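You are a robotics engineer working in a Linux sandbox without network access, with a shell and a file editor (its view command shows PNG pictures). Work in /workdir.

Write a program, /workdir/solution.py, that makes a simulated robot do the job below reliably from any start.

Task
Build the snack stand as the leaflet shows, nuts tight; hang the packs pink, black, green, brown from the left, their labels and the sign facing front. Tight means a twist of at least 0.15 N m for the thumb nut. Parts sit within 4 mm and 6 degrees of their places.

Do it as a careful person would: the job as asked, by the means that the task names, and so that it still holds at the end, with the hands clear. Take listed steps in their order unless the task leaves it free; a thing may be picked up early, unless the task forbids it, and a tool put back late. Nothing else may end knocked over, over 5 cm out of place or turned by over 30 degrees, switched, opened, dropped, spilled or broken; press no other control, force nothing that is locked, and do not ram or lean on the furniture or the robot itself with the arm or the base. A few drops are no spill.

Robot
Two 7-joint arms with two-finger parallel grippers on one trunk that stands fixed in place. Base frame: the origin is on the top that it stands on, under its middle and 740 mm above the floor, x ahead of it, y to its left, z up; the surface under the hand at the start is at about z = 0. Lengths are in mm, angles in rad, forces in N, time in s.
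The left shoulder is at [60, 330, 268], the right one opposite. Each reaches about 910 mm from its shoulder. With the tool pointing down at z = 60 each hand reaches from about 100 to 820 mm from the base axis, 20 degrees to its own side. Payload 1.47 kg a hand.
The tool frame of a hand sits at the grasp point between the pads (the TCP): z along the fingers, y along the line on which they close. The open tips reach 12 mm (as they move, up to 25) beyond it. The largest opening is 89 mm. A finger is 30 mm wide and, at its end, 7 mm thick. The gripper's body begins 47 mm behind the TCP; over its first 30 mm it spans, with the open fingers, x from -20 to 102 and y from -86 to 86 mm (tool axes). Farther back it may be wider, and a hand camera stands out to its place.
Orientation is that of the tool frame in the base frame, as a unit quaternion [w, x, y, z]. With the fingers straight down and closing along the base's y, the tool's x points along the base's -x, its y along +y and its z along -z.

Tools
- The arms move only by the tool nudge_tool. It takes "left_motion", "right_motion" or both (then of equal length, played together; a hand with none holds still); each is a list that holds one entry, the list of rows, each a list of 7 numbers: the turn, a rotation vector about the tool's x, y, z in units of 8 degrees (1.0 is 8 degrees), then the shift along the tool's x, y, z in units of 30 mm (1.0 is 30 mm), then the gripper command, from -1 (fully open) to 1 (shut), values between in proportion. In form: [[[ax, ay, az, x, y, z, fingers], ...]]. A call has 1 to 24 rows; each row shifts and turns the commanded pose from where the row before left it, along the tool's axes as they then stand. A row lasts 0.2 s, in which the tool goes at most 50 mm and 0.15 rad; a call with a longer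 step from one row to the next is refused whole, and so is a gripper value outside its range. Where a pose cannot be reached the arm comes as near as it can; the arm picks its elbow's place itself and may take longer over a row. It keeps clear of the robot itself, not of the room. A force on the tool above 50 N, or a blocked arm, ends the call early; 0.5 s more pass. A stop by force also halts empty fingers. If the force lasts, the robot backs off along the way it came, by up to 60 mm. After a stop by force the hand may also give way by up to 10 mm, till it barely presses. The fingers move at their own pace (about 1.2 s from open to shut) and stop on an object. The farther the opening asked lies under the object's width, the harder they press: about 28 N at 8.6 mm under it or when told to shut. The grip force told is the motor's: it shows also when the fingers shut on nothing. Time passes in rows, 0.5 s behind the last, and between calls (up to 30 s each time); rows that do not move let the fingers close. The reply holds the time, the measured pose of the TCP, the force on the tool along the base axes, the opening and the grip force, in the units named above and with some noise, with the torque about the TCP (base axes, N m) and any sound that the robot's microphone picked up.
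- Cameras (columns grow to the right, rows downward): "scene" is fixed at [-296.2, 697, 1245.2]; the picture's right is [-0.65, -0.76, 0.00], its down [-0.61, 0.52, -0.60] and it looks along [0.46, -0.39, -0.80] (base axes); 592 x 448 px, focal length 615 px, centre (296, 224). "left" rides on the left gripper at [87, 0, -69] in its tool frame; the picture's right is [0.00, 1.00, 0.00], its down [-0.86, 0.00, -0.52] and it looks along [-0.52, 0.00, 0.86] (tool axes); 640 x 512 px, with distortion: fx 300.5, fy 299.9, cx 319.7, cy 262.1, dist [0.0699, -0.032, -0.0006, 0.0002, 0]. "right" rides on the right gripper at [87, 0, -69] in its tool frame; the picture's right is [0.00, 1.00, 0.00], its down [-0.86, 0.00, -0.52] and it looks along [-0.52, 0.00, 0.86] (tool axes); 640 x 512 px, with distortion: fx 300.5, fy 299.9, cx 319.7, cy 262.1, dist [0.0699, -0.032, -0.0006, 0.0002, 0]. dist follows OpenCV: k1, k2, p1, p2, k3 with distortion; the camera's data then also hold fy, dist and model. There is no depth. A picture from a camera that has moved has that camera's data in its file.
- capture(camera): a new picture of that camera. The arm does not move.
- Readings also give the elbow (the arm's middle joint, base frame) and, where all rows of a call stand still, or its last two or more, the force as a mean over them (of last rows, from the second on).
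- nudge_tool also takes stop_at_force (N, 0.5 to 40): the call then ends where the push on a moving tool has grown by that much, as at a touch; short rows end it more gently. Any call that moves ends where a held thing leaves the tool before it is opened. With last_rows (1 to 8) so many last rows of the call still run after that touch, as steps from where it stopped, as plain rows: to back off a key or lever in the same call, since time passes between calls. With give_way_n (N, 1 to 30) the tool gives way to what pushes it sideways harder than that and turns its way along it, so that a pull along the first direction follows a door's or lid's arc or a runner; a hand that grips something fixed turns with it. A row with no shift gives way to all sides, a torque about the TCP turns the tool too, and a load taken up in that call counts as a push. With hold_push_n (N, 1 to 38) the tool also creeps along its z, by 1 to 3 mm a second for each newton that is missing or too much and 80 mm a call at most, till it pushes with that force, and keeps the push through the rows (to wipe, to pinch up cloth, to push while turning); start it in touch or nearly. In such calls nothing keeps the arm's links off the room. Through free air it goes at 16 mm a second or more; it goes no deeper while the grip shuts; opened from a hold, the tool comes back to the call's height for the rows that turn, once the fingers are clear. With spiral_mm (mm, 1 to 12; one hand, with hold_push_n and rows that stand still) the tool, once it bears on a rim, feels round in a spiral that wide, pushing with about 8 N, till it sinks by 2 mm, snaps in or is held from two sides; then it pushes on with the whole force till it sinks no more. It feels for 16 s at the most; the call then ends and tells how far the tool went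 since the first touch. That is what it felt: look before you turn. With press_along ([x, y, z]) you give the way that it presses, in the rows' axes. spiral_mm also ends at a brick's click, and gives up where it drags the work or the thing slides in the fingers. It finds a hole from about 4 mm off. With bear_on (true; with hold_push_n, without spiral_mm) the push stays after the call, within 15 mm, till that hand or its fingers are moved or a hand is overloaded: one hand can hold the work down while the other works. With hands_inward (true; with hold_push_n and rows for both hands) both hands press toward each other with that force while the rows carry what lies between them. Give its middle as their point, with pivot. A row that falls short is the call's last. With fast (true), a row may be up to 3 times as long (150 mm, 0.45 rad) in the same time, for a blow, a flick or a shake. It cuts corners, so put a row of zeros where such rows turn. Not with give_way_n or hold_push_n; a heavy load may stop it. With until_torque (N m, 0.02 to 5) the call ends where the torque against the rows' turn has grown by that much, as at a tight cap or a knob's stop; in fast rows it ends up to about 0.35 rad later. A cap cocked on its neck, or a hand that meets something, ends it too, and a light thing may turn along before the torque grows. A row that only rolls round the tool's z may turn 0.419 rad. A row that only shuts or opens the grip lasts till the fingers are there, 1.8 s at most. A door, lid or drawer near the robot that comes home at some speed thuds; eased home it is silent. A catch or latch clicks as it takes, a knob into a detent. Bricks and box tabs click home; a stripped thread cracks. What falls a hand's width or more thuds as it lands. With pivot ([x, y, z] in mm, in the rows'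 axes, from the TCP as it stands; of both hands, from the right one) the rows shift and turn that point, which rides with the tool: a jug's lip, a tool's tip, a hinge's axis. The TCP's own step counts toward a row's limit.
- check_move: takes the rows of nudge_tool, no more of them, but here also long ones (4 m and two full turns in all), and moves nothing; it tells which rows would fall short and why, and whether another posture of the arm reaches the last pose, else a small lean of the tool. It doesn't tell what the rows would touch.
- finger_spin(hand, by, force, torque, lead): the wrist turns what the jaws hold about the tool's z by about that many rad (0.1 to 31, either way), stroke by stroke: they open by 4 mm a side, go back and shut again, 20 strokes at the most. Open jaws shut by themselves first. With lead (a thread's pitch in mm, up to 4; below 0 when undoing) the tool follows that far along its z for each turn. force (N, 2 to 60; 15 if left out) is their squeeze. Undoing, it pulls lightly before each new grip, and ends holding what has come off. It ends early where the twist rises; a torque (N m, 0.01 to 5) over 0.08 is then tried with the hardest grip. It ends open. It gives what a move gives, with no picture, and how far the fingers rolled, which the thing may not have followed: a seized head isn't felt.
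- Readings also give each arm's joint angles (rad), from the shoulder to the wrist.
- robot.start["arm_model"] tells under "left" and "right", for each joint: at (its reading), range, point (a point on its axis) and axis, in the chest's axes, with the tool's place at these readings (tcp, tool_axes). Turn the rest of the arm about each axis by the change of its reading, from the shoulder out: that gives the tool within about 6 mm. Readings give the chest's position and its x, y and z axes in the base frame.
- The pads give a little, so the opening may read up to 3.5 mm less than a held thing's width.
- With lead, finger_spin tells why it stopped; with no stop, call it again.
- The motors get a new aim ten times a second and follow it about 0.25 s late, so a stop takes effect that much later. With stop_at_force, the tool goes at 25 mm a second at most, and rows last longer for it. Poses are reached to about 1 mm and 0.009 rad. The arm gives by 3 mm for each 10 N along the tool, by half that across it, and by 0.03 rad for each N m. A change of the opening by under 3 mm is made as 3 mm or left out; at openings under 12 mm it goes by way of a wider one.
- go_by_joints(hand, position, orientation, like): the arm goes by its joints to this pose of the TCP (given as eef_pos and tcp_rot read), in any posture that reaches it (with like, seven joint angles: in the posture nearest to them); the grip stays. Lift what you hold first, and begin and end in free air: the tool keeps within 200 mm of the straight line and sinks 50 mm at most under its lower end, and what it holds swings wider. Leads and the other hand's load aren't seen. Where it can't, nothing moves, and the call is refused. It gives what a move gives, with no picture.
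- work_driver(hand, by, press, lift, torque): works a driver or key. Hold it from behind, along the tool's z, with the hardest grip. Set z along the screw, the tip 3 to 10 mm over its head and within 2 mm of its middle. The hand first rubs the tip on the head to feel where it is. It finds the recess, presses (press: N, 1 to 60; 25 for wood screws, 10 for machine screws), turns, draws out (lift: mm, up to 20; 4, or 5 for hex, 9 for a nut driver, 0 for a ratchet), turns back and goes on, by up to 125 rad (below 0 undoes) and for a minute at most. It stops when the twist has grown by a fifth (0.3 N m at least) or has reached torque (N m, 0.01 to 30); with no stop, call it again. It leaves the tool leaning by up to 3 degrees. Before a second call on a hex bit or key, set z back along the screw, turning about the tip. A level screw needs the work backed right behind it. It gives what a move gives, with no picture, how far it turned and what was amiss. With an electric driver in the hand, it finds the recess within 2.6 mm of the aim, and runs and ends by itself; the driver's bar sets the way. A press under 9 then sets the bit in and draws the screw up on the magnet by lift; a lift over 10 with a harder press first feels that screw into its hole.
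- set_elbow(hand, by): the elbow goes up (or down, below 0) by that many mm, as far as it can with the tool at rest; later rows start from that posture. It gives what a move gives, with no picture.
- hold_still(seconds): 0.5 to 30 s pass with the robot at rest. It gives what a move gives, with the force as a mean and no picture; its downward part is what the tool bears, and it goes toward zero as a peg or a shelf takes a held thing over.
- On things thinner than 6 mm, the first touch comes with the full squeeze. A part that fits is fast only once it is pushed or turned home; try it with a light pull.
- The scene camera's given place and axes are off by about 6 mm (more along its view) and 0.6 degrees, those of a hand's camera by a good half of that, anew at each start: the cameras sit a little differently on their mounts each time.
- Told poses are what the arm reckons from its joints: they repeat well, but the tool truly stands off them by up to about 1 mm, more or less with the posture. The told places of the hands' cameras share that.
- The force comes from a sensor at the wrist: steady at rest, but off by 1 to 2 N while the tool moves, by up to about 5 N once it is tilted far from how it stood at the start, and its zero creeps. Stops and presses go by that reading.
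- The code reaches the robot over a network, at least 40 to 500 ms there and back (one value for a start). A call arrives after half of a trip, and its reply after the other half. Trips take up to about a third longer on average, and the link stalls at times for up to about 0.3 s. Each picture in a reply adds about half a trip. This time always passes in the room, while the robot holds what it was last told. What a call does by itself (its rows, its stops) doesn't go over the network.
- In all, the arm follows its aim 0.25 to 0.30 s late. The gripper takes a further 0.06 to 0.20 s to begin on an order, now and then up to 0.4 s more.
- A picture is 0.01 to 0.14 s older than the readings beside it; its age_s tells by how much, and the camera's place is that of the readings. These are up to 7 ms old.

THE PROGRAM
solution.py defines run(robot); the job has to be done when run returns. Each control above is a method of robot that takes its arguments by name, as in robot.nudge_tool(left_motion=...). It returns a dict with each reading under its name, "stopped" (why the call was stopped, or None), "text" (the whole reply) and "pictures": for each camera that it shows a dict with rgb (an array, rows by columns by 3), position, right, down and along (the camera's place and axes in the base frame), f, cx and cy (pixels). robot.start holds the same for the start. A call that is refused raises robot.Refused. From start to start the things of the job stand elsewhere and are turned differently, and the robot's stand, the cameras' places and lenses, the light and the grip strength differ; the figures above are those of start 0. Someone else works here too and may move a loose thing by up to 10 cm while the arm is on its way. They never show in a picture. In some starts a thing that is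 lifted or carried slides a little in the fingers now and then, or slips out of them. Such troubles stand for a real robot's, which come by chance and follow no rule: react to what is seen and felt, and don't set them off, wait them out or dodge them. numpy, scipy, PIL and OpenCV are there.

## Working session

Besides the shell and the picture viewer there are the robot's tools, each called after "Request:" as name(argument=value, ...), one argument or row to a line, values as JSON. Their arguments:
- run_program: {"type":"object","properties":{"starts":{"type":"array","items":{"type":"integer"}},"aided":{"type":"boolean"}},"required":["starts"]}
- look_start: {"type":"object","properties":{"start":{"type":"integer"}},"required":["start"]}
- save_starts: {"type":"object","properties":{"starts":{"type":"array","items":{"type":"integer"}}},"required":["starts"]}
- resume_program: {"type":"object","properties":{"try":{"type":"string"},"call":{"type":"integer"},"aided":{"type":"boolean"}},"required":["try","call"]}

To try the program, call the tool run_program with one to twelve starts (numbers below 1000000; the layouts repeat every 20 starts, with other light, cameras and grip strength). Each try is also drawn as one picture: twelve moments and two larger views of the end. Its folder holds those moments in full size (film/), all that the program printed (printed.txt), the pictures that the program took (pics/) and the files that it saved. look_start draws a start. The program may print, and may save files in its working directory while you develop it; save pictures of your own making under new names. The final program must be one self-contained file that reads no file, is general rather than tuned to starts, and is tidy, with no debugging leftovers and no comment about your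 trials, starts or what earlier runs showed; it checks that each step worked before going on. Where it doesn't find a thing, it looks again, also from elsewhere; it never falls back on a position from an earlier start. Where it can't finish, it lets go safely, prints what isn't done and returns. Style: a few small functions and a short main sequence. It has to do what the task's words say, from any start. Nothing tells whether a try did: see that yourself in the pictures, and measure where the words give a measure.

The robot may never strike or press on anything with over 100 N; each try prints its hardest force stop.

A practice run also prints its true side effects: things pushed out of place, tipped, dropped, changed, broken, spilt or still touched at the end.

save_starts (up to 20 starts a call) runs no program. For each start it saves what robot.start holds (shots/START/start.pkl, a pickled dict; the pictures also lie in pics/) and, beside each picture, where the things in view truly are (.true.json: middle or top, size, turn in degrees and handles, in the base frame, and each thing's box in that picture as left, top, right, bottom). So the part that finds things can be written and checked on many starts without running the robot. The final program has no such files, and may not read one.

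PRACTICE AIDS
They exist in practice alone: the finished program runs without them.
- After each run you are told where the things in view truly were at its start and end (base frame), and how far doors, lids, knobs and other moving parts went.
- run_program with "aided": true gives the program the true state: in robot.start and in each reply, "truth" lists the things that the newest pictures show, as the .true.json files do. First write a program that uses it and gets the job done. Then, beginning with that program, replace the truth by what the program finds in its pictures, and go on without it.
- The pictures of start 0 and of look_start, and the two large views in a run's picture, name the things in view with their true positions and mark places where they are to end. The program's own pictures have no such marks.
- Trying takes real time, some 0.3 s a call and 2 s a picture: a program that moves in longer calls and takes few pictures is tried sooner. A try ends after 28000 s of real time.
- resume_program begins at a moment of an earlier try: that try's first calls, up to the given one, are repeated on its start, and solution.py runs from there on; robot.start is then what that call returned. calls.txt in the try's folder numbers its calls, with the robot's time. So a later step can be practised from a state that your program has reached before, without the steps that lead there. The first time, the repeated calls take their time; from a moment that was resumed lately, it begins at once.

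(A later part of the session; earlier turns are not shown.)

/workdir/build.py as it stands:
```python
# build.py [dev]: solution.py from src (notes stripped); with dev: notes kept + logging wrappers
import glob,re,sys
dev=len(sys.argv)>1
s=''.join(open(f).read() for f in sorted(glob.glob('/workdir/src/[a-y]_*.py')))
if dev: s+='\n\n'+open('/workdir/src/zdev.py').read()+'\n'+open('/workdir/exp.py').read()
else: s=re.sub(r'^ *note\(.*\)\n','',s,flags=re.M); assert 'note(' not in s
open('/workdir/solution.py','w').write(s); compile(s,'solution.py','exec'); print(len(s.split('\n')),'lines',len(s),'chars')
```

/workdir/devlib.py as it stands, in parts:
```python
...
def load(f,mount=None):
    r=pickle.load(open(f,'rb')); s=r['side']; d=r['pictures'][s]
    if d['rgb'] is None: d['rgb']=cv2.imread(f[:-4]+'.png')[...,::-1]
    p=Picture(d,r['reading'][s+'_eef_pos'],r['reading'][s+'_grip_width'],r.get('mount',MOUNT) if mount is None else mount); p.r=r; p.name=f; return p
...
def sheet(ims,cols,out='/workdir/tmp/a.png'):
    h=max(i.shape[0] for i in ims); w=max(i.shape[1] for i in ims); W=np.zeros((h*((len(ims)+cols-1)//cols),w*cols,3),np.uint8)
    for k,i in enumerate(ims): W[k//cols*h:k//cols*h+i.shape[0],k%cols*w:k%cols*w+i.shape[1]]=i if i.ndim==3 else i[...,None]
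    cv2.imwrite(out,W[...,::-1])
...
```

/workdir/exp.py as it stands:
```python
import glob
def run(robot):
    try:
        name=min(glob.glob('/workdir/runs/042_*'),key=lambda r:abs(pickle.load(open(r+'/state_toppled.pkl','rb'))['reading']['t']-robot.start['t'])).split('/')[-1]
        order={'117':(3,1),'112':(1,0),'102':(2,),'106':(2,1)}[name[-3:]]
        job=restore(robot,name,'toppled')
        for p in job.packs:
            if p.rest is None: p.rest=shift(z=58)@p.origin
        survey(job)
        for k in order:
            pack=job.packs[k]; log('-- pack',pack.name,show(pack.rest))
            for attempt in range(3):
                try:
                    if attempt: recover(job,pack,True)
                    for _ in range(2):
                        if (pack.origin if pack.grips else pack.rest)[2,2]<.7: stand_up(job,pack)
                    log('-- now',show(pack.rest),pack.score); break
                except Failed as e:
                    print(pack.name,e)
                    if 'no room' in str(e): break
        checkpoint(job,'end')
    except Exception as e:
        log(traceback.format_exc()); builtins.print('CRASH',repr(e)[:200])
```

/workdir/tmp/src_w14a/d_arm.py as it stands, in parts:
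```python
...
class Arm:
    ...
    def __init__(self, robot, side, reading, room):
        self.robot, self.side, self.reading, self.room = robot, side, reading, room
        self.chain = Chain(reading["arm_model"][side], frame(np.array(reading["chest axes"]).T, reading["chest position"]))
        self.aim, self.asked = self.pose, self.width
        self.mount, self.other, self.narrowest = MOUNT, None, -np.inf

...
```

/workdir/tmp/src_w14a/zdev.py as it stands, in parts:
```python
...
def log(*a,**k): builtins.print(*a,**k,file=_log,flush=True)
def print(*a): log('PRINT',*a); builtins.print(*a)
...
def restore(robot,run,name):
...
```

```bash
cd /workdir && cut -c1-190 runs/049_start112/log.txt | sed -n 30,110p; ls runs/049_start112 runs/049_start112/film | head -80; cat devlib.py
```

```text
    * round up thumb nut [290. 513.  20.] [284.4 510.4  18.9] y22.1 z[0.882 0.46 ] 0.61
    * round up thumb nut [249. 460.  14.] [248.4 465.8  16.8] y97.7 z[ 0.076 -0.91 ] 0.58
    * round up hook [413. 284.  26.] [413.4 281.7  40.9] y-92.3 z[-0.02   0.165] 0.5
    * round up hook [417. 347.  33.] [418.8 342.2  48. ] y-1.6 z[-0.104  0.28 ] 0.42
    * round up hook [337. 285.  27.] [337.5 284.1  42. ] y-96.3 z[-0.023  0.047] 0.41
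    * round up hook [340. 351.  35.] [340.5 351.9  20. ] y91.3 z[-0.029 -0.043] 0.39
  #75 r go_by t201.6 p[ 277.6 -328.4  561.3] y135.8 z[-0.109  0.001] w88.3/0 F[-0.4  0.1  0.7] M[-0.02 -0.07  0.  ] [-0.  -0.4  0.   1.4  0.   2.3  0.8]   
  #76 r go_by t202.5 p[ 258.2 -345.3  544.7] y137.2 z[-0.119  0.008] w88.3/0 F[-0.4  0.3  0.8] M[-0.04 -0.07  0.  ] [-0.1 -0.5  0.   1.5  0.   2.3  0.7]   
  #77 r go_by t204.3 p[ 174.8 -361.   541. ] y141.4 z[-0.148  0.007] w88.3/0 F[-0.5  0.1  0.5] M[ 0.   -0.09 -0.01] [-0.  -0.7 -0.1  1.6 -0.1  2.4  0.6]   
  #78 r go_by t206.5 p[ 384.8 -389.3  329.1] y169.1 z[-0.338  0.003] w88.3/0 F[-0.5  0.   0.6] M[-0.01 -0.09 -0.02] [ 0.1 -0.2 -0.2  1.9 -0.1  1.8  0.1]   
  #79 r go_by t207.9 p[ 481.3 -400.6  322.7] y173.2 z[-0.37  -0.009] w88.3/0 F[-0.4  0.1  0.7] M[-0.02 -0.1  -0.01] [ 0.   0.2 -0.2  1.6 -0.   1.8 -0. ]   
  #80 r go_by t208.8 p[ 484.  -327.1  316.9] y180.0 z[-0.401 -0.002] w88.3/0 F[-0.3  0.1  0.5] M[-0.02 -0.08 -0.02] [ 0.   0.2 -0.   1.5  0.   1.8  0. ]   
  #81 picture 081r
  #82 r go_by t213.0 p[ 338.8 -327.   316.2] y0.0 z[ 0.405 -0.002] w88.3/0 F[-0.4  0.2  0.6] M[-0.01 -0.01 -0.01] [-0.5 -1.2  0.3  2.7  0.5  1.2  2.7]   
  #83 picture 083r
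    * pink pack spot 0 [0. 0. 0.] y0.0 z[0. 0.] 0.0
    * pink pack spot 0 [0. 0. 0.] y0.0 z[0. 0.] 0.0
    * pink pack fallen [ 328.1 -351.3  136. ] y-8.6 z[-0.007 -0.005] 0.0
    * black pack spot 0 [0. 0. 0.] y0.0 z[0. 0.] 0.0
    * black pack spot 0 [0. 0. 0.] y0.0 z[0. 0.] 0.0
    * black pack fallen [111.8 -64.8  14.7] y-63.4 z[-0.564  0.825] 0.42
    * green pack spot 7 [ 414.4 -330.   134.5] y-5.0 z[-0.054  0.007] 0.73
    * brown pack spot 0 [0. 0. 0.] y0.0 z[0. 0.] 0.0
    * brown pack spot 14 [ 288.7 -318.   134.2] y-5.2 z[-0.003  0.002] 0.77
  #84 r nudge1 t216.1 p[ 338.9 -326.8  316.4] y0.1 z[ 0.403 -0.002] w88.3/0 F[-0.3  0.1  0.7] M[ 0.01  0.03 -0.01]    
  #85 r go_by t223.1 p[391.3 -43.6 380. ] y15.1 z[-0.268 -0.073] w88.3/0 F[-0.1  0.1  0.7] M[-0.01 -0.05  0.  ] [ 0.6  0.1  0.   1.4  0.1  1.8 -2.7]   
  #86 picture 086r
  #87 r go_by t225.0 p[ 346.1 -342.4  379.3] y-75.1 z[-0.07   0.276] w88.3/0 F[-0.1  0.5  0.8] M[-0.12 -0.01  0.  ] [-0.1 -0.5 -0.1  2.1  0.2  1.7 -2. ]   
  #88 picture 088r
  #89 r go_by t228.6 p[ 287.4 -236.4  380.3] y-165.1 z[0.269 0.067] w88.3/0 F[-0.2  0.   0.7] M[ 0.01 -0.01  0.  ] [ 0.4 -1.   0.   2.4 -0.   1.4  0.2]   
  #90 picture 090r
  #91 r go_by t231.0 p[ 159.7 -329.9  600.5] y120.3 z[-0.002  0.001] w88.3/0 F[-0.1  0.3  0.6] M[-0.04 -0.01 -0.01] [-0.  -0.6  0.   1.3  0.   2.5  1. ]   
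    * pink pack spot 0 [0. 0. 0.] y0.0 z[0. 0.] 0.0
    * pink pack spot 0 [0. 0. 0.] y0.0 z[0. 0.] 0.0
    * pink pack fallen [ 547.2 -408.2   -4.2] y-150.3 z[0.958 0.195] 0.51
    * black pack spot 7 [ 91.5 -27.  136.5] y0.7 z[-0.003 -0.002] 0.36
    * black pack spot 14 [ 91.5 -27.  136.5] y0.7 z[-0.003 -0.002] 0.36
    * black pack fallen [ 205.9 -333.7  193.7] y-8.0 z[-0.018  0.006] 0.0
  #92 r go_by t234.4 p[ 283.9 -337.8  587.7] y138.4 z[-0.072 -0.037] w88.3/0 F[-0.4  0.3  0.7] M[-0.04 -0.08  0.  ] [ 0.  -0.3  0.   1.2 -0.   2.3  0.7]   
  #93 r go_by t235.3 p[ 276.6 -334.1  581.4] y140.9 z[-0.07  -0.041] w88.3/0 F[0.  0.3 0.6] M[-0.04 -0.02 -0.01] [ 0.  -0.4  0.   1.3 -0.   2.3  0.7]   
  #94 r go_by t236.3 p[ 269.5 -285.7  542.9] y141.4 z[-0.075 -0.046] w88.3/0 F[-0.1  0.   0.7] M[ 0.02 -0.03 -0.01] [ 0.1 -0.5  0.1  1.5  0.   2.2  0.8]   
  #95 r go_by t237.7 p[ 356.  -269.3  431.3] y177.3 z[-0.181 -0.104] w88.3/0 F[ 0.2 -0.3  0.9] M[ 0.06 -0.01 -0.01] [ 0.2 -0.3  0.1  1.8 -0.   1.9  0.2]   
  #96 r go_by t239.3 p[ 462.9 -280.4  360.2] y-140.7 z[-0.252 -0.277] w88.3/0 F[-0.4  0.   0.5] M[ 0.03 -0.09  0.  ] [ 0.4  0.  -0.1  1.6 -0.2  1.8 -0.5]   
  #97 r go_by t240.4 p[ 478.1 -251.2  355.4] y-130.0 z[-0.258 -0.308] w88.3/0 F[-0.6  0.3  0.5] M[ 0.   -0.1   0.01] [ 0.3  0.1  0.   1.5 -0.2  1.9 -0.6]   
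  #98 picture 098r
  #99 r go_by t244.1 p[ 343.3 -412.7  355.2] y50.1 z[0.26  0.312] w88.3/0 F[-0.5  0.2  0.7] M[-0.05 -0.02 -0.03] [-0.5 -0.7 -0.1  2.4  0.4  1.5  1.7]   
  #100 picture 100r
    * black pack spot 0 [0. 0. 0.] y0.0 z[0. 0.] 0.0
    * black pack spot 14 [ 294.3 -323.8  136.3] y-89.5 z[0.004 0.001] 0.27
    * black pack fallen [105.7 -68.8  12.1] y-59.3 z[-0.406  0.912] 0.38
  #101 r nudge1 t246.1 p[ 343.3 -412.5  355. ] y50.2 z[0.257 0.31 ] w88.3/0 F[-0.4  0.1  0.7] M[-0.03 -0.01 -0.02]    
  #102 r go_by t248.5 p[356.7  -1.1 379.3] y65.0 z[-0.119 -0.252] w88.3/0 F[-0.7 -0.2  0.2] M[ 0.02 -0.11  0.02] [ 0.8  0.1  0.1  1.4 -0.1  1.9  2.9]   
  #103 picture 103r
  #104 r go_by t255.7 p[ 388.1 -307.1  379.7] y-24.9 z[-0.253  0.114] w88.3/0 F[-0.2  0.3  0.6] M[-0.06 -0.07  0.  ] [ 0.1 -0.3 -0.1  1.9  0.1  1.8 -2.7]   
  #105 picture 105r
  #106 r go_by t258.7 p[ 322.7 -277.9  379.8] y-114.8 z[0.116 0.253] w88.3/0 F[-0.3  0.   0.3] M[-0.01 -0.03 -0.01] [ 0.1 -0.8 -0.1  2.3  0.2  1.5 -1.1]   
  #107 picture 107r
  #108 r go_by t262.2 p[ 159.8 -330.1  600.5] y120.3 z[ 0.002 -0.004] w88.3/0 F[-0.2  0.2  0.7] M[-0.02 -0.05  0.  ] [-0.  -0.6  0.   1.3  0.   2.4  1. ]   
    * black pack spot 7 [ 90.9 -22.8 136.5] y-5.7 z[-0.001  0.002] 0.23
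    * black pack spot 14 [ 91.7 -28.3 136.4] y-49.1 z[-0.002  0.001] 0.19
    * black pack fallen [115.7 -67.2  32.1] y72.3 z[-0.359  0.923] 0.56
-- pack green pack [ 414.3 -330.   134.6] y-5.0 z[-0.059  0.007]
-- now [ 414.3 -330.   134.6] y-5.0 z[-0.059  0.007] 0.0
-- pack black pack [115.7 -67.2  32.1] y-68.8 z[-0.359  0.923]
PRINT black pack there is no room to stand the black pack up
== end after call 108 t262.2 cpu154
runs/049_start112:
057l.pkl
057l.png
059l.pkl
059l.png
061l.pkl
061l.png
069r.pkl
069r.png
071r.pkl
071r.png
073r.pkl
073r.png
081r.pkl
081r.png
083r.pkl
083r.png
086r.pkl
086r.png
088r.pkl
088r.png
090r.pkl
090r.png
098r.pkl
098r.png
100r.pkl
100r.png
103r.pkl
103r.png
105r.pkl
105r.png
107r.pkl
107r.png
calls.txt
film
film.png
log.txt
pics
printed.txt
solution.py
state_end.pkl

runs/049_start112/film:
00_135s.png
01_145s.png
02_153s.png
03_153s.png
04_162s.png
05_202s.png
06_213s.png
07_225s.png
08_238s.png
09_238s.png
10_256s.png
11_262s.png
import pickle,glob,sys,json,os,time
for f in sorted(glob.glob('/workdir/src/[a-y]_*.py')): exec(compile(open(f).read(),f,'exec'))
np.set_printoptions(precision=2,suppress=True,linewidth=170)
def load(f,mount=None):
    r=pickle.load(open(f,'rb')); s=r['side']; d=r['pictures'][s]
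    if d['rgb'] is None: d['rgb']=cv2.imread(f[:-4]+'.png')[...,::-1]
    p=Picture(d,r['reading'][s+'_eef_pos'],r['reading'][s+'_grip_width'],r.get('mount',MOUNT) if mount is None else mount); p.r=r; p.name=f; return p
def truth(st):
    th={}
    for c in ['scene','left','right']:
        for t in json.load(open(f'/workdir/shots/{st%20}/pics/000_{c}.true.json'))['things']: th[(t['name'],tuple(t['centre']))]=t
    return list(th.values())
SET=sorted(glob.glob('/workdir/runs/012_start*'))
def rtruth(run,name): return sorted([t for t in json.load(open(run+'/truth.json')) if name in t['name']],key=lambda t:t['centre'][1])
def surveypics(run,s):
    m=load(run+('/posts_0.pkl' if s=='l' else '/endr_0.pkl')).r['mount']
    return [load(f'{run}/{s}{k}.pkl',m) for k in range(3)]
def crop(p,at,half,sc,dots=(),img=None):
    c=p.pixels(np.array(at,float)); h=np.broadcast_to(half,2); M=np.array([[-sc,0,sc*(c[0]+h[0])],[0,-sc,sc*(c[1]+h[1])]])
    im=cv2.warpAffine(p.rgb if img is None else img,M,(int(2*h[0]*sc),int(2*h[1]*sc)),flags=cv2.INTER_CUBIC)
    for pts,col in dots:
        if len(pts):
            for u,v in p.pixels(pts)@M[:,:2].T+M[:,2]: cv2.circle(im,(int(u*4),int(v*4)),4,col,-1,cv2.LINE_AA,2)
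    return im
def sheet(ims,cols,out='/workdir/tmp/a.png'):
    h=max(i.shape[0] for i in ims); w=max(i.shape[1] for i in ims); W=np.zeros((h*((len(ims)+cols-1)//cols),w*cols,3),np.uint8)
    for k,i in enumerate(ims): W[k//cols*h:k//cols*h+i.shape[0],k%cols*w:k%cols*w+i.shape[1]]=i if i.ndim==3 else i[...,None]
    cv2.imwrite(out,W[...,::-1])
def over(p,thing,pose,at,half,sc,spacing=2.5):
    shape=thing if isinstance(thing,Thing) else Thing("x",thing)
    return crop(p,apply(pose,at),half,sc,[(apply(pose,pts),(0,255,255) if k%2==0 else (0,255,0)) for k,(paint,pts,n) in enumerate(visible_outline(shape,pose,p,spacing))])
def tpose(t,z=0): return flat((*t['centre'][:2],z),t['yaw']+90)
def show(T): return f"{T[:3,3].round(1)} yaw {yaw_of(T):.1f} z{T[:3,2].round(3)[:2]}"
def note(*a): pass
class _R: start=pickle.load(open('/workdir/shots/0/start.pkl','rb')); Refused=KeyError
def loadj(run,n,job=None):
    """picture number n of a run with the job's state at that time"""
    f=glob.glob(f'/workdir/runs/{run}/{n:03d}?.pkl')[0]; p=load(f); r=p.r; job=job or Job(_R)
    for t,(name,pose,g) in zip(job.room,r['things']): t.rest=pose; t.grips={}; t.g=g
    p.screens+=[(t,t.rest,t.solids) for t in job.room if t.rest is not None and t.shape[0][0]]+[(None,r['other'][0],finger_solids(r['other'][1]))]
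    p.here=frame(r['aim'][:3,:3],p.tool[:3,3]); p.job=job
    return p
def verbose():
    global note
    def note(*a): print('    *',*[show(x) if np.shape(x)==(4,4) else round(float(x),2) if isinstance(x,(float,np.floating)) else x for x in a])
WALL={0:-594,1:-638,2:-740,3:-633,4:-638,5:-585,6:-585,7:-586,8:-687,9:-587,10:-583,11:-635,12:-586,13:-576,14:-640,15:-584,16:-693,17:-643,18:-695,19:-542}
def layout(st,rng=None):
    """a Job whose things stand as in the saved start, with posts and rail already built"""
    class R: start=pickle.load(open(f'/workdir/shots/{st}/start.pkl','rb')); Refused=KeyError
    job=Job(R); T=truth(st); g=lambda n:[t for t in T if n in t['name']]
    job.base.rest=tpose(g('stand base')[0]); 
    ps=g('post'); job.board.rest=flat(np.mean([p['centre'] for p in ps],0)*(1,1,0),wrap(2*(ps[0]['yaw']+90))/2)
    job.sign.rest=tpose(g('stand sign')[0],5); job.clutter.rest=shift(z=58)
    job.leaflet.rest=flat((job.board.rest[0,3]+60,job.board.rest[1,3]+20,6))@turn(Y,30)
    for p,S in zip(job.posts,SOCKETS): p.rest=job.base.rest@S@shift(z=-30)
    job.rail.rest=job.base.rest@shift(22.5,0,178)
    for p,n in zip(job.packs,('pink','spiral','green','chocolate')):
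        if g(n): p.rest=tpose(g(n)[0],136.5); p.rest=flat(p.rest[:3,3],wrap(2*yaw_of(p.rest))/2)
    job.side_wall.rest=shift(y=WALL[st]+float(os.environ.get('WALL',25)))
    for p,t in zip(job.nuts,g('nut')): p.rest=flat(t['centre'])@shift(z=-6)
    for p,t in zip(job.hooks,g('hook')):
        z=t['centre'][2]; lie=np.eye(4) if t['tilt']<45 else turn(Y,90) if z>25 else turn(X,90*(1 if rng is None else rng.choice([-1,1])))
        for _ in range(20):
            yaw=t['yaw']+90 if rng is None or z in(26,27) else rng.uniform(0,360)
            p.rest=flat(t['centre'],yaw)@lie@shift(22,0,-15.3)
            if clearance([job.board]+job.hooks,placed(p.rest,p.balls())+(0,0,3,0),[p]).min()>-1: break
    for a in (job.left,job.right):
        side=np.sign(a.chain.points[0][1]); P=pointing((160,330*side,600),-120*side); q=a.chain.postures(P); q=q[np.abs(q[:,2]).argmin()]
        a.reading[a.side+'_joint angles']=q
    return job
def state(run,name):
    """the Job as it stood at a checkpoint of a run (offline)"""
    s=pickle.load(open(glob.glob(f'/workdir/runs/{run}*')[-1]+f'/state_{name}.pkl','rb'))
    class R: start={**_R.start,**s['reading']}; Refused=KeyError
    job=Job(R)
    for a in(job.left,job.right): a.aim,a.asked,a.mount=s['arms'][a.side]
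    for t,(rest,g) in zip(job.room,s['things']): t.rest=rest; t.grips={getattr(job,k):v for k,v in g.items()}
    for t,f in zip(job.room,s.get('fitted',())): t.fitted=f
    return job
```

```bash
cd /workdir && cat > tmp/w1.py <<'E'
from devlib import *
ims=[cv2.resize(cv2.imread(f'/workdir/runs/049_start112/{n}.png')[...,::-1],(480,384)) for n in ('069r','071r','073r','081r','083r','086r','088r','090r','103r')]
sheet(ims,3)
E
./py tmp/w1.py; grep -n "pack" runs/049_start112/printed.txt | head; cat src/zdev.py
```

```text
1:black pack there is no room to stand the black pack up
# development wrappers: logging + picture dumps + checkpoints
import pickle,builtins,time,os,traceback
np.set_printoptions(precision=3,suppress=True,linewidth=200)
_log=open('log.txt','w')
def log(*a,**k): builtins.print(*a,**k,file=_log,flush=True)
def print(*a): log('PRINT',*a); builtins.print(*a)
def show(T): return f"{T[:3,3].round(1)} y{yaw_of(T):.1f} z{T[:3,2].round(3)[:2]}"
def note(*a): log('    *',*[show(x) if np.shape(x)==(4,4) else round(float(x),2) if isinstance(x,(float,np.floating)) else x for x in a])
_N=[0]; CAP=[2500]
_call=Arm.call
def call(self,control,**kw):
    if self.reading['t']>CAP[0]: raise RuntimeError('dev time cap')
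    _N[0]+=1
    try: s=_call(self,control,**kw)
    except self.robot.Refused as e:
        _N[0]-=1; log('   REFUSED',control,np.round(kw.get('position',[]),0),np.round(kw.get('like',[]),2),str(e)[:300]); raise
    o={k:v for k,v in kw.items() if k not in('left_motion','right_motion','position','orientation','like','hand')}
    r=self.reading; _TRUTH.append((_N[0],r.get('truth')))
    extra=[l for l in r['text'].split('\n') if not l.startswith(('t:','left_','right_','chest','left joints','right joints','stopped'))]
    for a in [self]+[self.other]*(self.other.side+'_motion' in kw):
        T=a.pose; n=len(kw.get(a.side+'_motion',[[]])[0])
        log(f"  #{_N[0]} {a.side[0]} {control[:5]}{n or ''} t{r['t']} p{T[:3,3].round(1)} y{yaw_of(T@DOWN):.1f} z{T[:3,2].round(3)[:2]} w{a.width}/{r[a.side+'_gripper_force']:.0f} F{a.force} M{a.torque}",(str(a.joints.round(1))+('' if np.abs(a.joints-kw['like']).max()<0.15 else ' UNLIKE '+str(np.round(kw['like'],1)))) if control[:2]=='go' else '',o or '',(s or '')[:170],' | '.join(extra)[:300])
    return s
Arm.call=call
_TRUTH=[]
_cap=Arm.capture
class _Spy:
    def __init__(s,robot): s.robot=robot
    def capture(s,**k): s.r=s.robot.capture(**k); return s.r
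def capture(self,name=None):
    _N[0]+=1
    robot=self.robot; self.robot=spy=_Spy(robot); p=_cap(self); self.robot=robot
    r=dict(spy.r); data=dict(r['pictures'][self.side]); r['pictures']={self.side:data}; p.truth=r.get('truth')
    r['side']=self.side; r['reading']={k:v for k,v in self.reading.items() if k not in('pictures','text','truth','arm_model')}; r['mount']=self.mount; r['aim']=self.aim
    r['things']=[(t.name,t.pose,{a.side:g for a,g in t.grips.items()}) for t in self.room]; r['other']=(self.other.pose,self.other.width)
    name=name or '%03d%s'%(_N[0],self.side[0]); p.name=name
    cv2.imwrite(name+'.png',data['rgb'][...,::-1]); data['rgb']=None
    pickle.dump(r,open(name+'.pkl','wb')); log(f'  #{_N[0]} picture',name)
    return p
Arm.capture=capture
def checkpoint(job,name):
    log(f'== {name} after call {_N[0]} t{job.left.reading["t"]} cpu{time.process_time():.0f}')
    pickle.dump(dict(n=_N[0],things=[(t.rest,{a.side:g for a,g in t.grips.items()}) for t in job.room],arms={a.side:(a.aim,a.asked,a.mount) for a in(job.left,job.right)},model=job.left.reading['arm_model'],fitted=[getattr(t,'fitted',None) for t in job.room],extra=[{k:getattr(t,k) for k in('origin','goal','misses') if hasattr(t,k)} for t in job.room],narrow=[a.narrowest for a in job.arms],reading={k:v for k,v in job.left.reading.items() if k not in('pictures','truth')},
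        pictures=[getattr(p,'name',None) for p in getattr(job,'pictures',[])],dir=getattr(job,'picdir',os.getcwd())),open(f'state_{name}.pkl','wb'))
def restore(robot,run,name):
    s=pickle.load(open(f'/workdir/runs/{run}/state_{name}.pkl','rb'))
    class R: start={**s['reading'],**robot.start,'pictures':pickle.load(open('/workdir/shots/0/start.pkl','rb'))['pictures']}; Refused=robot.Refused
    job=Job(R); _N[0]=s['n']
    for a in(job.left,job.right): a.robot=robot; a.aim,a.asked,a.mount=s['arms'][a.side]
    for t,(rest,g) in zip(job.room,s['things']): t.rest=rest; t.grips={getattr(job,k):v for k,v in g.items()}
    for t,f in zip(job.room,s.get('fitted',())): t.fitted=f
    for t,e in zip(job.room,s.get('extra',())): t.__dict__.update(e)
    for a,n in zip(job.arms,s.get('narrow',())): a.narrowest=n
    if 'extra' not in s and name not in('survey','posts'):
        for t in job.posts+[job.rail]: t.fitted=True
    job.surveys=1
    return job

def drive(robot,run=None,name=None,first=0,last=99):
    """runs steps first..last, from a checkpoint if given"""
    if run: job=restore(robot,run,name)
    else: job=Job(robot)
    for k,(step,*args) in enumerate(steps(job)):
        if first<=k<=last:
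            persist(job,step,*args)
    withdraw(job); checkpoint(job,'end')
    return job

_persist=persist
def persist(job,step,part,*a):
    k=next(k for k,s in enumerate(steps(job)) if s[0] is step and s[1] is part)
    log(f'-- step {k} {step.__name__}')
    try: _persist(job,step,part,*a)
    except Exception: log(traceback.format_exc()); raise
    checkpoint(job,f's{k+1}')
_survey=survey
def survey(job):
    first=not job.surveys; _survey(job)
    if first: checkpoint(job,'s0')
```

View /workdir/tmp/a.png

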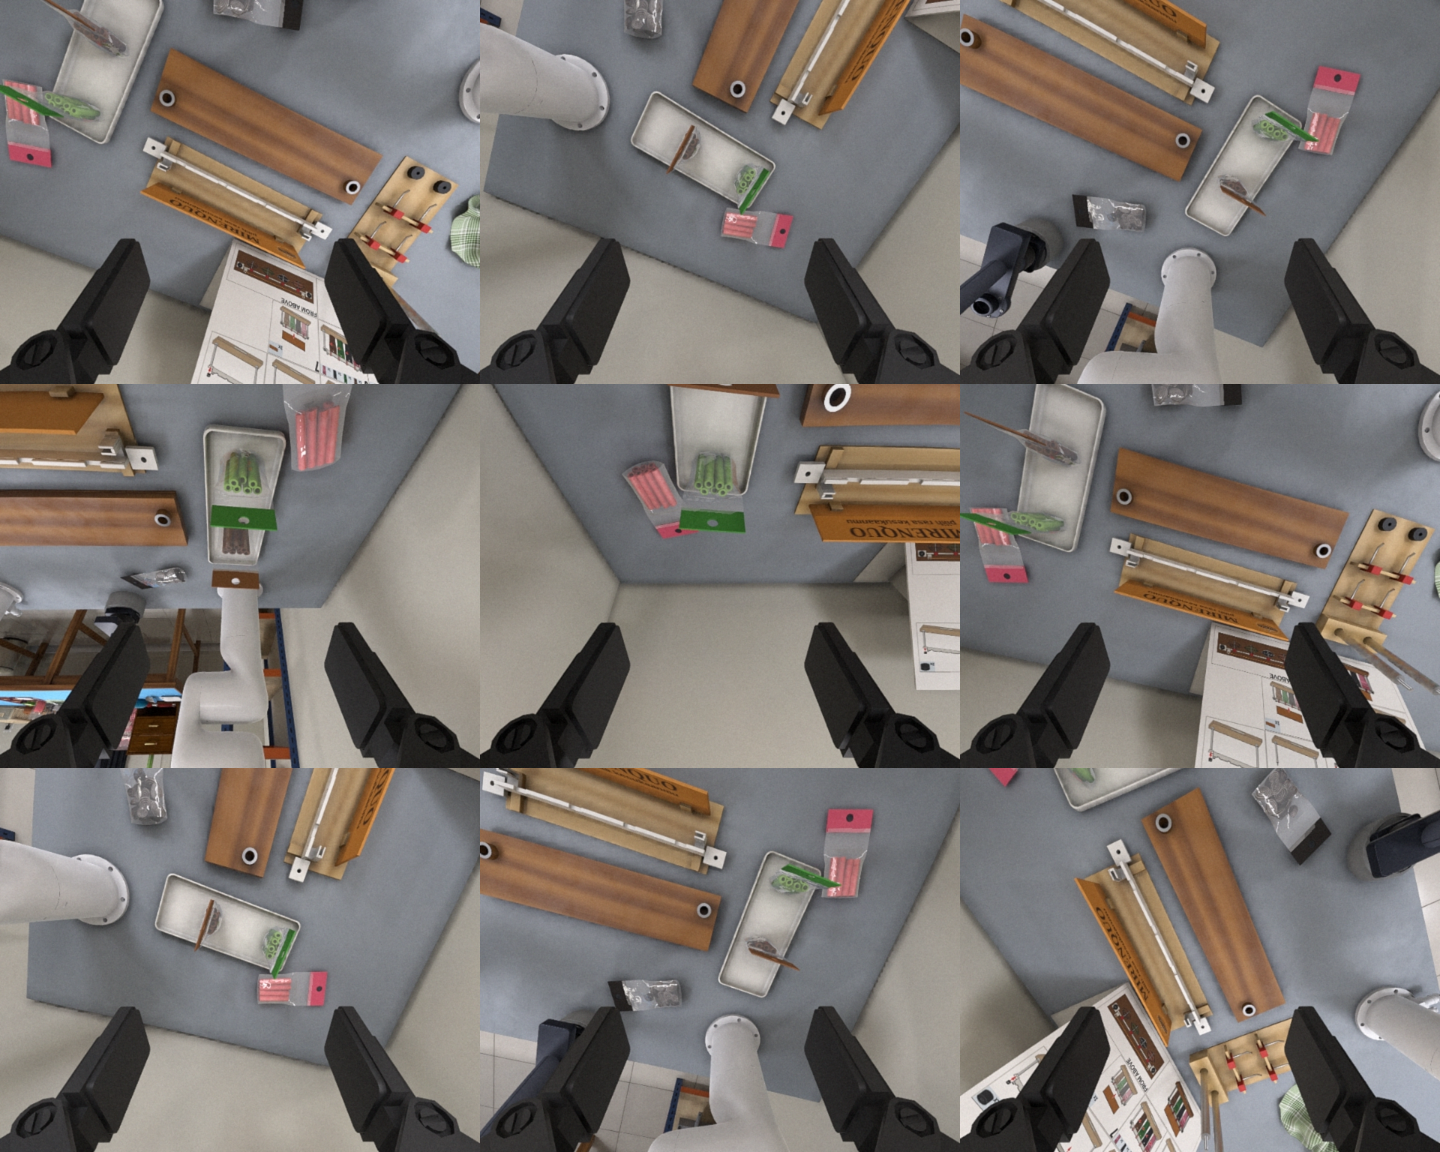

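```bash
cd /workdir && for s in 112 102 106; do grep -n "== toppled" runs/042_start$s/log.txt; tail -2 runs/042_start$s/calls.txt | cut -c1-150; done; cat tmp/v6.py; ./py tmp/v6.py 2>&1 | tail -40
```

```text
81:== toppled after call 61 t136.6 cpu96
100 203.5 s capture
101 206.2 s go_by_joints
76:== toppled after call 55 t138.7 cpu85
95 207.6 s go_by_joints
96 209.0 s go_by_joints
73:== toppled after call 54 t135.6 cpu123
85 195.9 s go_by_joints
86 197.1 s go_by_joints
from devlib import *
verbose()
FALL=pickle.load(open('/workdir/tmp/fall2.pkl','rb'))
FALL+=[('041_start260','brown',None,[567,569,571,579,581,583],[]),('041_start265','brown',None,[502,504,506,514,516,518],[])]
class Stop(Exception): pass
import devlib as D
def take(*a): raise Stop
D.Arm.grip=take
for run,paint,true,wide,close in FALL:
    name='toppled' if run<'041_z' and False or run.startswith('042') else 's14'
    job=state(run,name); s=pickle.load(open(f'/workdir/runs/{run}/state_{name}.pkl','rb'))
    for t,e in zip(job.room,s['extra']): t.__dict__.update(e)
    pack=job.packs[PACK_PAINTS.index(paint)]
    if pack.origin is None: pack.origin=pack.rest
    pack.rest=shift(z=58)@pack.origin
    P=[loadj(run,n) for n in wide[-3:]]; C=[loadj(run,n) for n in close]
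    for p in P+C: p.screens=[s for s in p.screens if not(s[0] and s[0].name==paint+' pack')]
    D.look=lambda *a,**k: C
    for a in job.arms:
        side=np.sign(a.chain.points[0][1]); Pk=pointing((160,330*side,600),-120*side); q=a.chain.postures(Pk); a.reading[a.side+'_joint angles']=q[np.abs(q[:,2]).argmin()]; a.reading[a.side+'_grip_width']=89
    print(run,paint,show(true) if true is not None else '','wall',job.side_wall.rest[1,3]); t0=time.time()
    spot_fallen(job,pack,P)
    if pack.rest[2,2]<.7:
        if pack.origin[:3,1]@pack.rest[:3,1]<0: pack.rest=pack.rest@turn(Z,180)
        try: stand_up(job,pack)
        except Stop: print('   ok',round(time.time()-t0))
        except Failed as e: print('   ',e,round(time.time()-t0))
042_start100 black [ 194.1 -448.6   27.9] yaw 96.5 z[-0.   -0.97] wall -579.0
    * black pack fallen [ 192.9 -449.7   24.3] yaw -78.0 z[-0.01 -1.  ] 0.73
    there is no room to stand the black pack up 1
042_start102 green [ 459.8 -665.5    7.5] yaw -71.1 z[-0.31 -0.95] wall -723.0
    * green pack fallen [ 456.3 -665.    11.2] yaw 99.1 z[-0.31 -0.95] 0.73
    * stand up [ 484.  -580.    22.5] yaw -108.1 z[0.02 0.06] [ 474.8 -514.    30.7] yaw -90.0 z[0.   0.99] [ 474.8 -604.    24.1] yaw 90.0 z[0.   0.14]
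   ok 1
042_start103 black [  32.9 -437.8    8.2] yaw -97.6 z[-0.84  0.54] wall -624.0
    * black pack fallen [ 222. -400.  194.] yaw 12.3 z[-0.02  0.  ] 0.0
042_start106 black [ 428.2 -526.4    9.4] yaw -150.6 z[ 0.88 -0.47] wall -573.0
    * black pack fallen [ 426.5 -541.1    1.9] yaw 112.2 z[ 0.95 -0.29] 0.64
    there is no room to stand the black pack up 1
042_start106 green [ 442.1 -492.    10. ] yaw -16.3 z[-0.24 -0.97] wall -573.0
    * green pack fallen [ 442.7 -495.9    5.5] yaw 121.7 z[-0.22 -0.97] 0.82
    * stand up [ 462.5 -409.3   21.2] yaw -102.9 z[0.02 0.11] [ 456.  -343.7   30.7] yaw -90.0 z[0.   0.99] [ 456.  -433.6   24.1] yaw 90.0 z[0.   0.14]
   ok 1
042_start112 pink [ 521.1 -401.6   14.7] yaw 93.4 z[0.95 0.32] wall -579.0
    * pink pack fallen [ 525.8 -402.7   10.9] yaw 127.9 z[0.95 0.31] 0.78
    * stand up [ 466.6 -422.2   25.5] yaw -161.7 z[-0.59 -0.2 ] [ 468.9 -421.4  132.5] yaw 30.0 z[0. 0.] [ 459.6 -426.8   69.3] yaw -150.0 z[0.71 0.41]
   ok 1
042_start112 black [ 98.1 -70.6   9.9] yaw 73.4 z[-0.34  0.93] wall -579.0
    * black pack fallen [100.2 -73.6  11.9] yaw -124.0 z[-0.31  0.95] 0.62
    * stand up [ 127.  -154.6   25.5] yaw -71.7 z[ 0.12 -0.37] [119.  -36.4  30.7] yaw -90.0 z[0.   0.99] [ 119.  -122.7   27.9] yaw -90.0 z[ 0.   -0.21]
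   ok 1
042_start117 black [ 328.1 -516.3    9.6] yaw -97.2 z[ 0.93 -0.36] wall -624.0
    * black pack fallen [ 328.7 -515.8   12.7] yaw -136.2 z[ 0.93 -0.38] 0.67
    * stand up [ 252.2 -484.7   27.2] yaw -22.1 z[-0.56  0.23] [ 240.9 -380.3  135.3] yaw 60.0 z[0. 0.] [ 235.5 -389.6   52.2] yaw 60.0 z[0.41 0.71]
   ok 1
042_start117 brown [ 239.4 -488.6   31.9] yaw 53.6 z[-0.08 -0.97] wall -624.0
    * brown pack fallen [ 240.4 -485.7   37.7] yaw -98.3 z[-0.04 -0.97] 0.7
    * stand up [ 244.1 -402.4   29.1] yaw -92.6 z[0.02 0.37] [ 240.9 -380.3  135.3] yaw 90.0 z[0. 0.] [ 240.9 -369.5   52.2] yaw -90.0 z[-0.   -0.82]
   ok 1
041_start260 brown  wall -570.0
    * brown pack fallen [ 295.  -244.6   27.9] yaw 94.1 z[-0.48  0.87] 0.6
    * stand up [ 335.9 -317.8   30.5] yaw 119.2 z[ 0.24 -0.43] [ 326.2 -324.4  136. ] yaw 0.0 z[0. 0.] [ 337.  -324.4   52.8] yaw 180.0 z[-0.82  0.  ]
   ok 1
041_start265 brown  wall -573.0
    * brown pack fallen [ 137.4 -218.6   20.6] yaw 124.1 z[-0.37  0.93] 0.68
    there is no room to stand the brown pack up 1
```

```bash
cd /workdir && python - <<'E'
s=open('exp.py').read()
s=s.replace("key=lambda r:abs(pickle.load(open(r+'/state_toppled.pkl','rb'))['reading']['t']-robot.start['t']))","key=lambda r:sum(np.abs(np.subtract(pickle.load(open(r+'/state_toppled.pkl','rb'))['reading'][k],robot.start[k])).sum() for k in('left_joint angles','right_joint angles','chest position','right_eef_pos','left_eef_pos')))")
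s=s.replace("job=restore(robot,name,'toppled')","job=restore(robot,name,'toppled'); log('restored',name)")
open('exp.py','w').write(s)
import pickle,glob
for r in sorted(glob.glob('runs/042_*')):
    d=pickle.load(open(r+'/state_toppled.pkl','rb'))['reading']; print(r,d['t'],d['chest position'],d['right_joint angles'],d['left_joint angles'])
E
python build.py dev
```

```text
runs/042_start100 135.2 [-0.1, -0.2, 268.0] [-0.497, -0.663, 0.098, 1.335, 0.096, 2.463, 0.702] [0.494, -0.658, -0.096, 1.33, -0.099, 2.466, 1.388]
runs/042_start102 138.7 [-0.0, -0.1, 268.0] [-0.504, -0.668, 0.096, 1.339, 0.101, 2.459, 0.702] [0.496, -0.661, -0.099, 1.333, -0.094, 2.464, 1.391]
runs/042_start103 158.2 [-0.1, -0.1, 268.0] [-0.265, -0.653, 0.059, 1.337, 0.047, 2.454, 0.864] [0.494, -0.66, -0.099, 1.333, -0.096, 2.464, 1.393]
runs/042_start106 135.6 [-0.2, -0.0, 267.8] [-0.267, -0.651, 0.052, 1.335, 0.054, 2.454, 0.862] [0.497, -0.661, -0.098, 1.332, -0.096, 2.466, 1.389]
runs/042_start112 136.6 [0.1, 0.3, 267.9] [-0.019, -0.649, 0.007, 1.34, 0.002, 2.449, 1.033] [0.494, -0.658, -0.096, 1.33, -0.099, 2.468, 1.386]
runs/042_start117 139.0 [-0.1, -0.1, 267.9] [-0.503, -0.663, 0.101, 1.335, 0.096, 2.463, 0.698] [0.496, -0.658, -0.098, 1.328, -0.094, 2.466, 1.389]
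1868 lines 97072 chars
```

Request:
resume_program(
  try="042_start112",
  call=61,
)

```text
start 112: the program ran to its end; ended at 484 s after 134 calls; force stops 0; side effects: none; picture: runs/050_start112/film.png
truly, at the start (base frame, mm): stand base middle [305.0, -8.0, 18.0], turned -90.0 degrees; post middle [479.0, 346.0, 101.0], turned -92.0 degrees; post middle [476.0, 282.0, 101.0], turned -92.0 degrees; notched rail middle [433.0, -6.0, 29.0], turned -92.0 degrees; stand sign middle [491.0, -8.0, 50.0], turned -92.0 degrees; hook middle [316.0, 352.0, 27.0], turned -92.0 degrees; pink wafer hang pack middle [351.0, -328.0, 77.0], turned -95.0 degrees; hook middle [314.0, 288.0, 27.0], turned -92.0 degrees; spiral biscuit hang pack middle [227.0, -317.0, 77.0], turned -95.0 degrees; hook middle [391.0, 349.0, 26.0], turned -92.0 degrees; green wafer hang pack middle [413.0, -334.0, 77.0], turned -95.0 degrees; hook middle [389.0, 285.0, 26.0], turned -92.0 degrees; chocolate wafer hang pack middle [290.0, -322.0, 77.0], turned -95.0 degrees; thumb nut middle [251.0, 354.0, 10.0], turned -92.0 degrees; thumb nut middle [249.0, 290.0, 10.0], turned -92.0 degrees; rail rest middle [455.0, -7.0, 13.0], turned -92.0 degrees
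truly, at the end (base frame, mm): stand base middle [305.0, -8.0, 18.0], turned -90.0 degrees; post middle [479.0, 346.0, 101.0], turned -92.0 degrees; post middle [476.0, 282.0, 101.0], turned -92.0 degrees; notched rail middle [433.0, -6.0, 29.0], turned -92.0 degrees; stand sign middle [491.0, -8.0, 50.0], turned -92.0 degrees; hook middle [316.0, 352.0, 27.0], turned -92.0 degrees; pink wafer hang pack middle [483.0, -425.0, 73.0], turned 152.0 degrees; hook middle [314.0, 288.0, 27.0], turned -92.0 degrees; spiral biscuit hang pack middle [134.0, -127.0, 73.0], turned -104.0 degrees; hook middle [391.0, 349.0, 26.0], turned -92.0 degrees; green wafer hang pack middle [408.0, -336.0, 77.0], turned -96.0 degrees; hook middle [389.0, 285.0, 26.0], turned -92.0 degrees; chocolate wafer hang pack middle [285.0, -322.0, 77.0], turned -96.0 degrees; thumb nut middle [251.0, 354.0, 10.0], turned -92.0 degrees; thumb nut middle [249.0, 290.0, 10.0], turned -92.0 degrees
black pack there is no room to stand the black pack up
```

```bash
cd /workdir && grep -nE "restored|fallen|pack spot|stand up|PRINT|^-- " runs/050_start112/log.txt | cut -c1-200
```

```text
1:restored 042_start112
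42:    * pink pack spot 0 [0. 0. 0.] y0.0 z[0. 0.] 0.0
43:    * pink pack spot 0 [0. 0. 0.] y0.0 z[0. 0.] 0.0
44:    * pink pack fallen [ 540.2 -405.4   12.2] y165.0 z[0.963 0.265] 0.76
45:    * black pack spot 0 [0. 0. 0.] y0.0 z[0. 0.] 0.0
46:    * black pack spot 0 [0. 0. 0.] y0.0 z[0. 0.] 0.0
47:    * black pack fallen [113.8 -72.   16.9] y26.0 z[-0.368  0.93 ] 0.51
48:    * green pack spot 7 [ 413.7 -333.9  136.6] y-5.0 z[-0.03   0.004] 0.91
49:    * brown pack spot 7 [ 289.4 -322.2  136.5] y-5.2 z[-0.     0.002] 0.72
51:-- pack black pack [113.8 -72.   16.9] y-68.4 z[-0.368  0.93 ]
52:    * stand up [ 144.4 -149.4   26.8] y111.6 z[ 0.208 -0.525] [ 135.8 -127.8  132.5] y0.0 z[0. 0.] [ 146.6 -127.8   49.3] y180.0 z[-0.819  0.   ]
107:    * pink pack spot 0 [0. 0. 0.] y0.0 z[0. 0.] 0.0
108:    * pink pack spot 0 [0. 0. 0.] y0.0 z[0. 0.] 0.0
109:    * pink pack fallen [ 541.5 -405.6   11.6] y169.1 z[0.964 0.262] 0.77
110:    * black pack spot 0 [0. 0. 0.] y0.0 z[0. 0.] 0.0
111:    * black pack spot 0 [0. 0. 0.] y0.0 z[0. 0.] 0.0
112:    * black pack fallen [ 135.7 -127.4  123.4] y0.0 z[-0.  0.] 0.0
113:    * green pack spot 7 [ 414.3 -334.1  137.2] y-4.9 z[-0.054  0.008] 0.87
114:    * brown pack spot 7 [ 289.5 -323.5  136.4] y-5.1 z[ 0.02  -0.003] 0.85
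123:    * black pack spot 0 [0. 0. 0.] y0.0 z[0. 0.] 0.0
124:    * black pack spot 0 [0. 0. 0.] y0.0 z[0. 0.] 0.0
125:    * black pack fallen [  76.9 -113.5   34. ] y-23.7 z[ 0.966 -0.185] 0.64
126:PRINT black pack there is no room to stand the black pack up
127:-- pack pink pack [ 541.5 -405.6   11.6] y-164.8 z[0.964 0.262]
128:    * stand up [ 461.9 -427.2   26.8] y15.2 z[-0.596 -0.162] [ 483.7 -421.3  132.5] y-120.0 z[0. 0.] [ 489.  -412.    49.3] y-120.0 z[-0.41  -0.709]
185:    * pink pack spot 7 [ 484.5 -425.8  134.2] y62.0 z[0.006 0.015] 0.85
186:    * black pack spot 0 [0. 0. 0.] y0.0 z[0. 0.] 0.0
187:    * black pack spot 7 [ 420.6 -279.3  136.4] y-89.6 z[0.    0.003] 0.21
188:    * black pack fallen [  76.9 -113.5   34. ] y-10.8 z[ 0.966 -0.185] 0.0
189:    * green pack spot 7 [ 409.  -336.   136.2] y-5.9 z[-0.012  0.005] 0.84
190:    * brown pack spot 14 [ 285.1 -323.2  136.5] y-6.0 z[0.002 0.005] 0.87
199:    * black pack spot 0 [0. 0. 0.] y0.0 z[0. 0.] 0.0
200:    * black pack spot 0 [0. 0. 0.] y0.0 z[0. 0.] 0.0
201:    * black pack fallen [  76.1 -113.6   33. ] y-24.9 z[ 0.97  -0.171] 0.65
202:-- now [ 484.5 -425.8  134.2] y-118.0 z[0.007 0.015] 0.0
```

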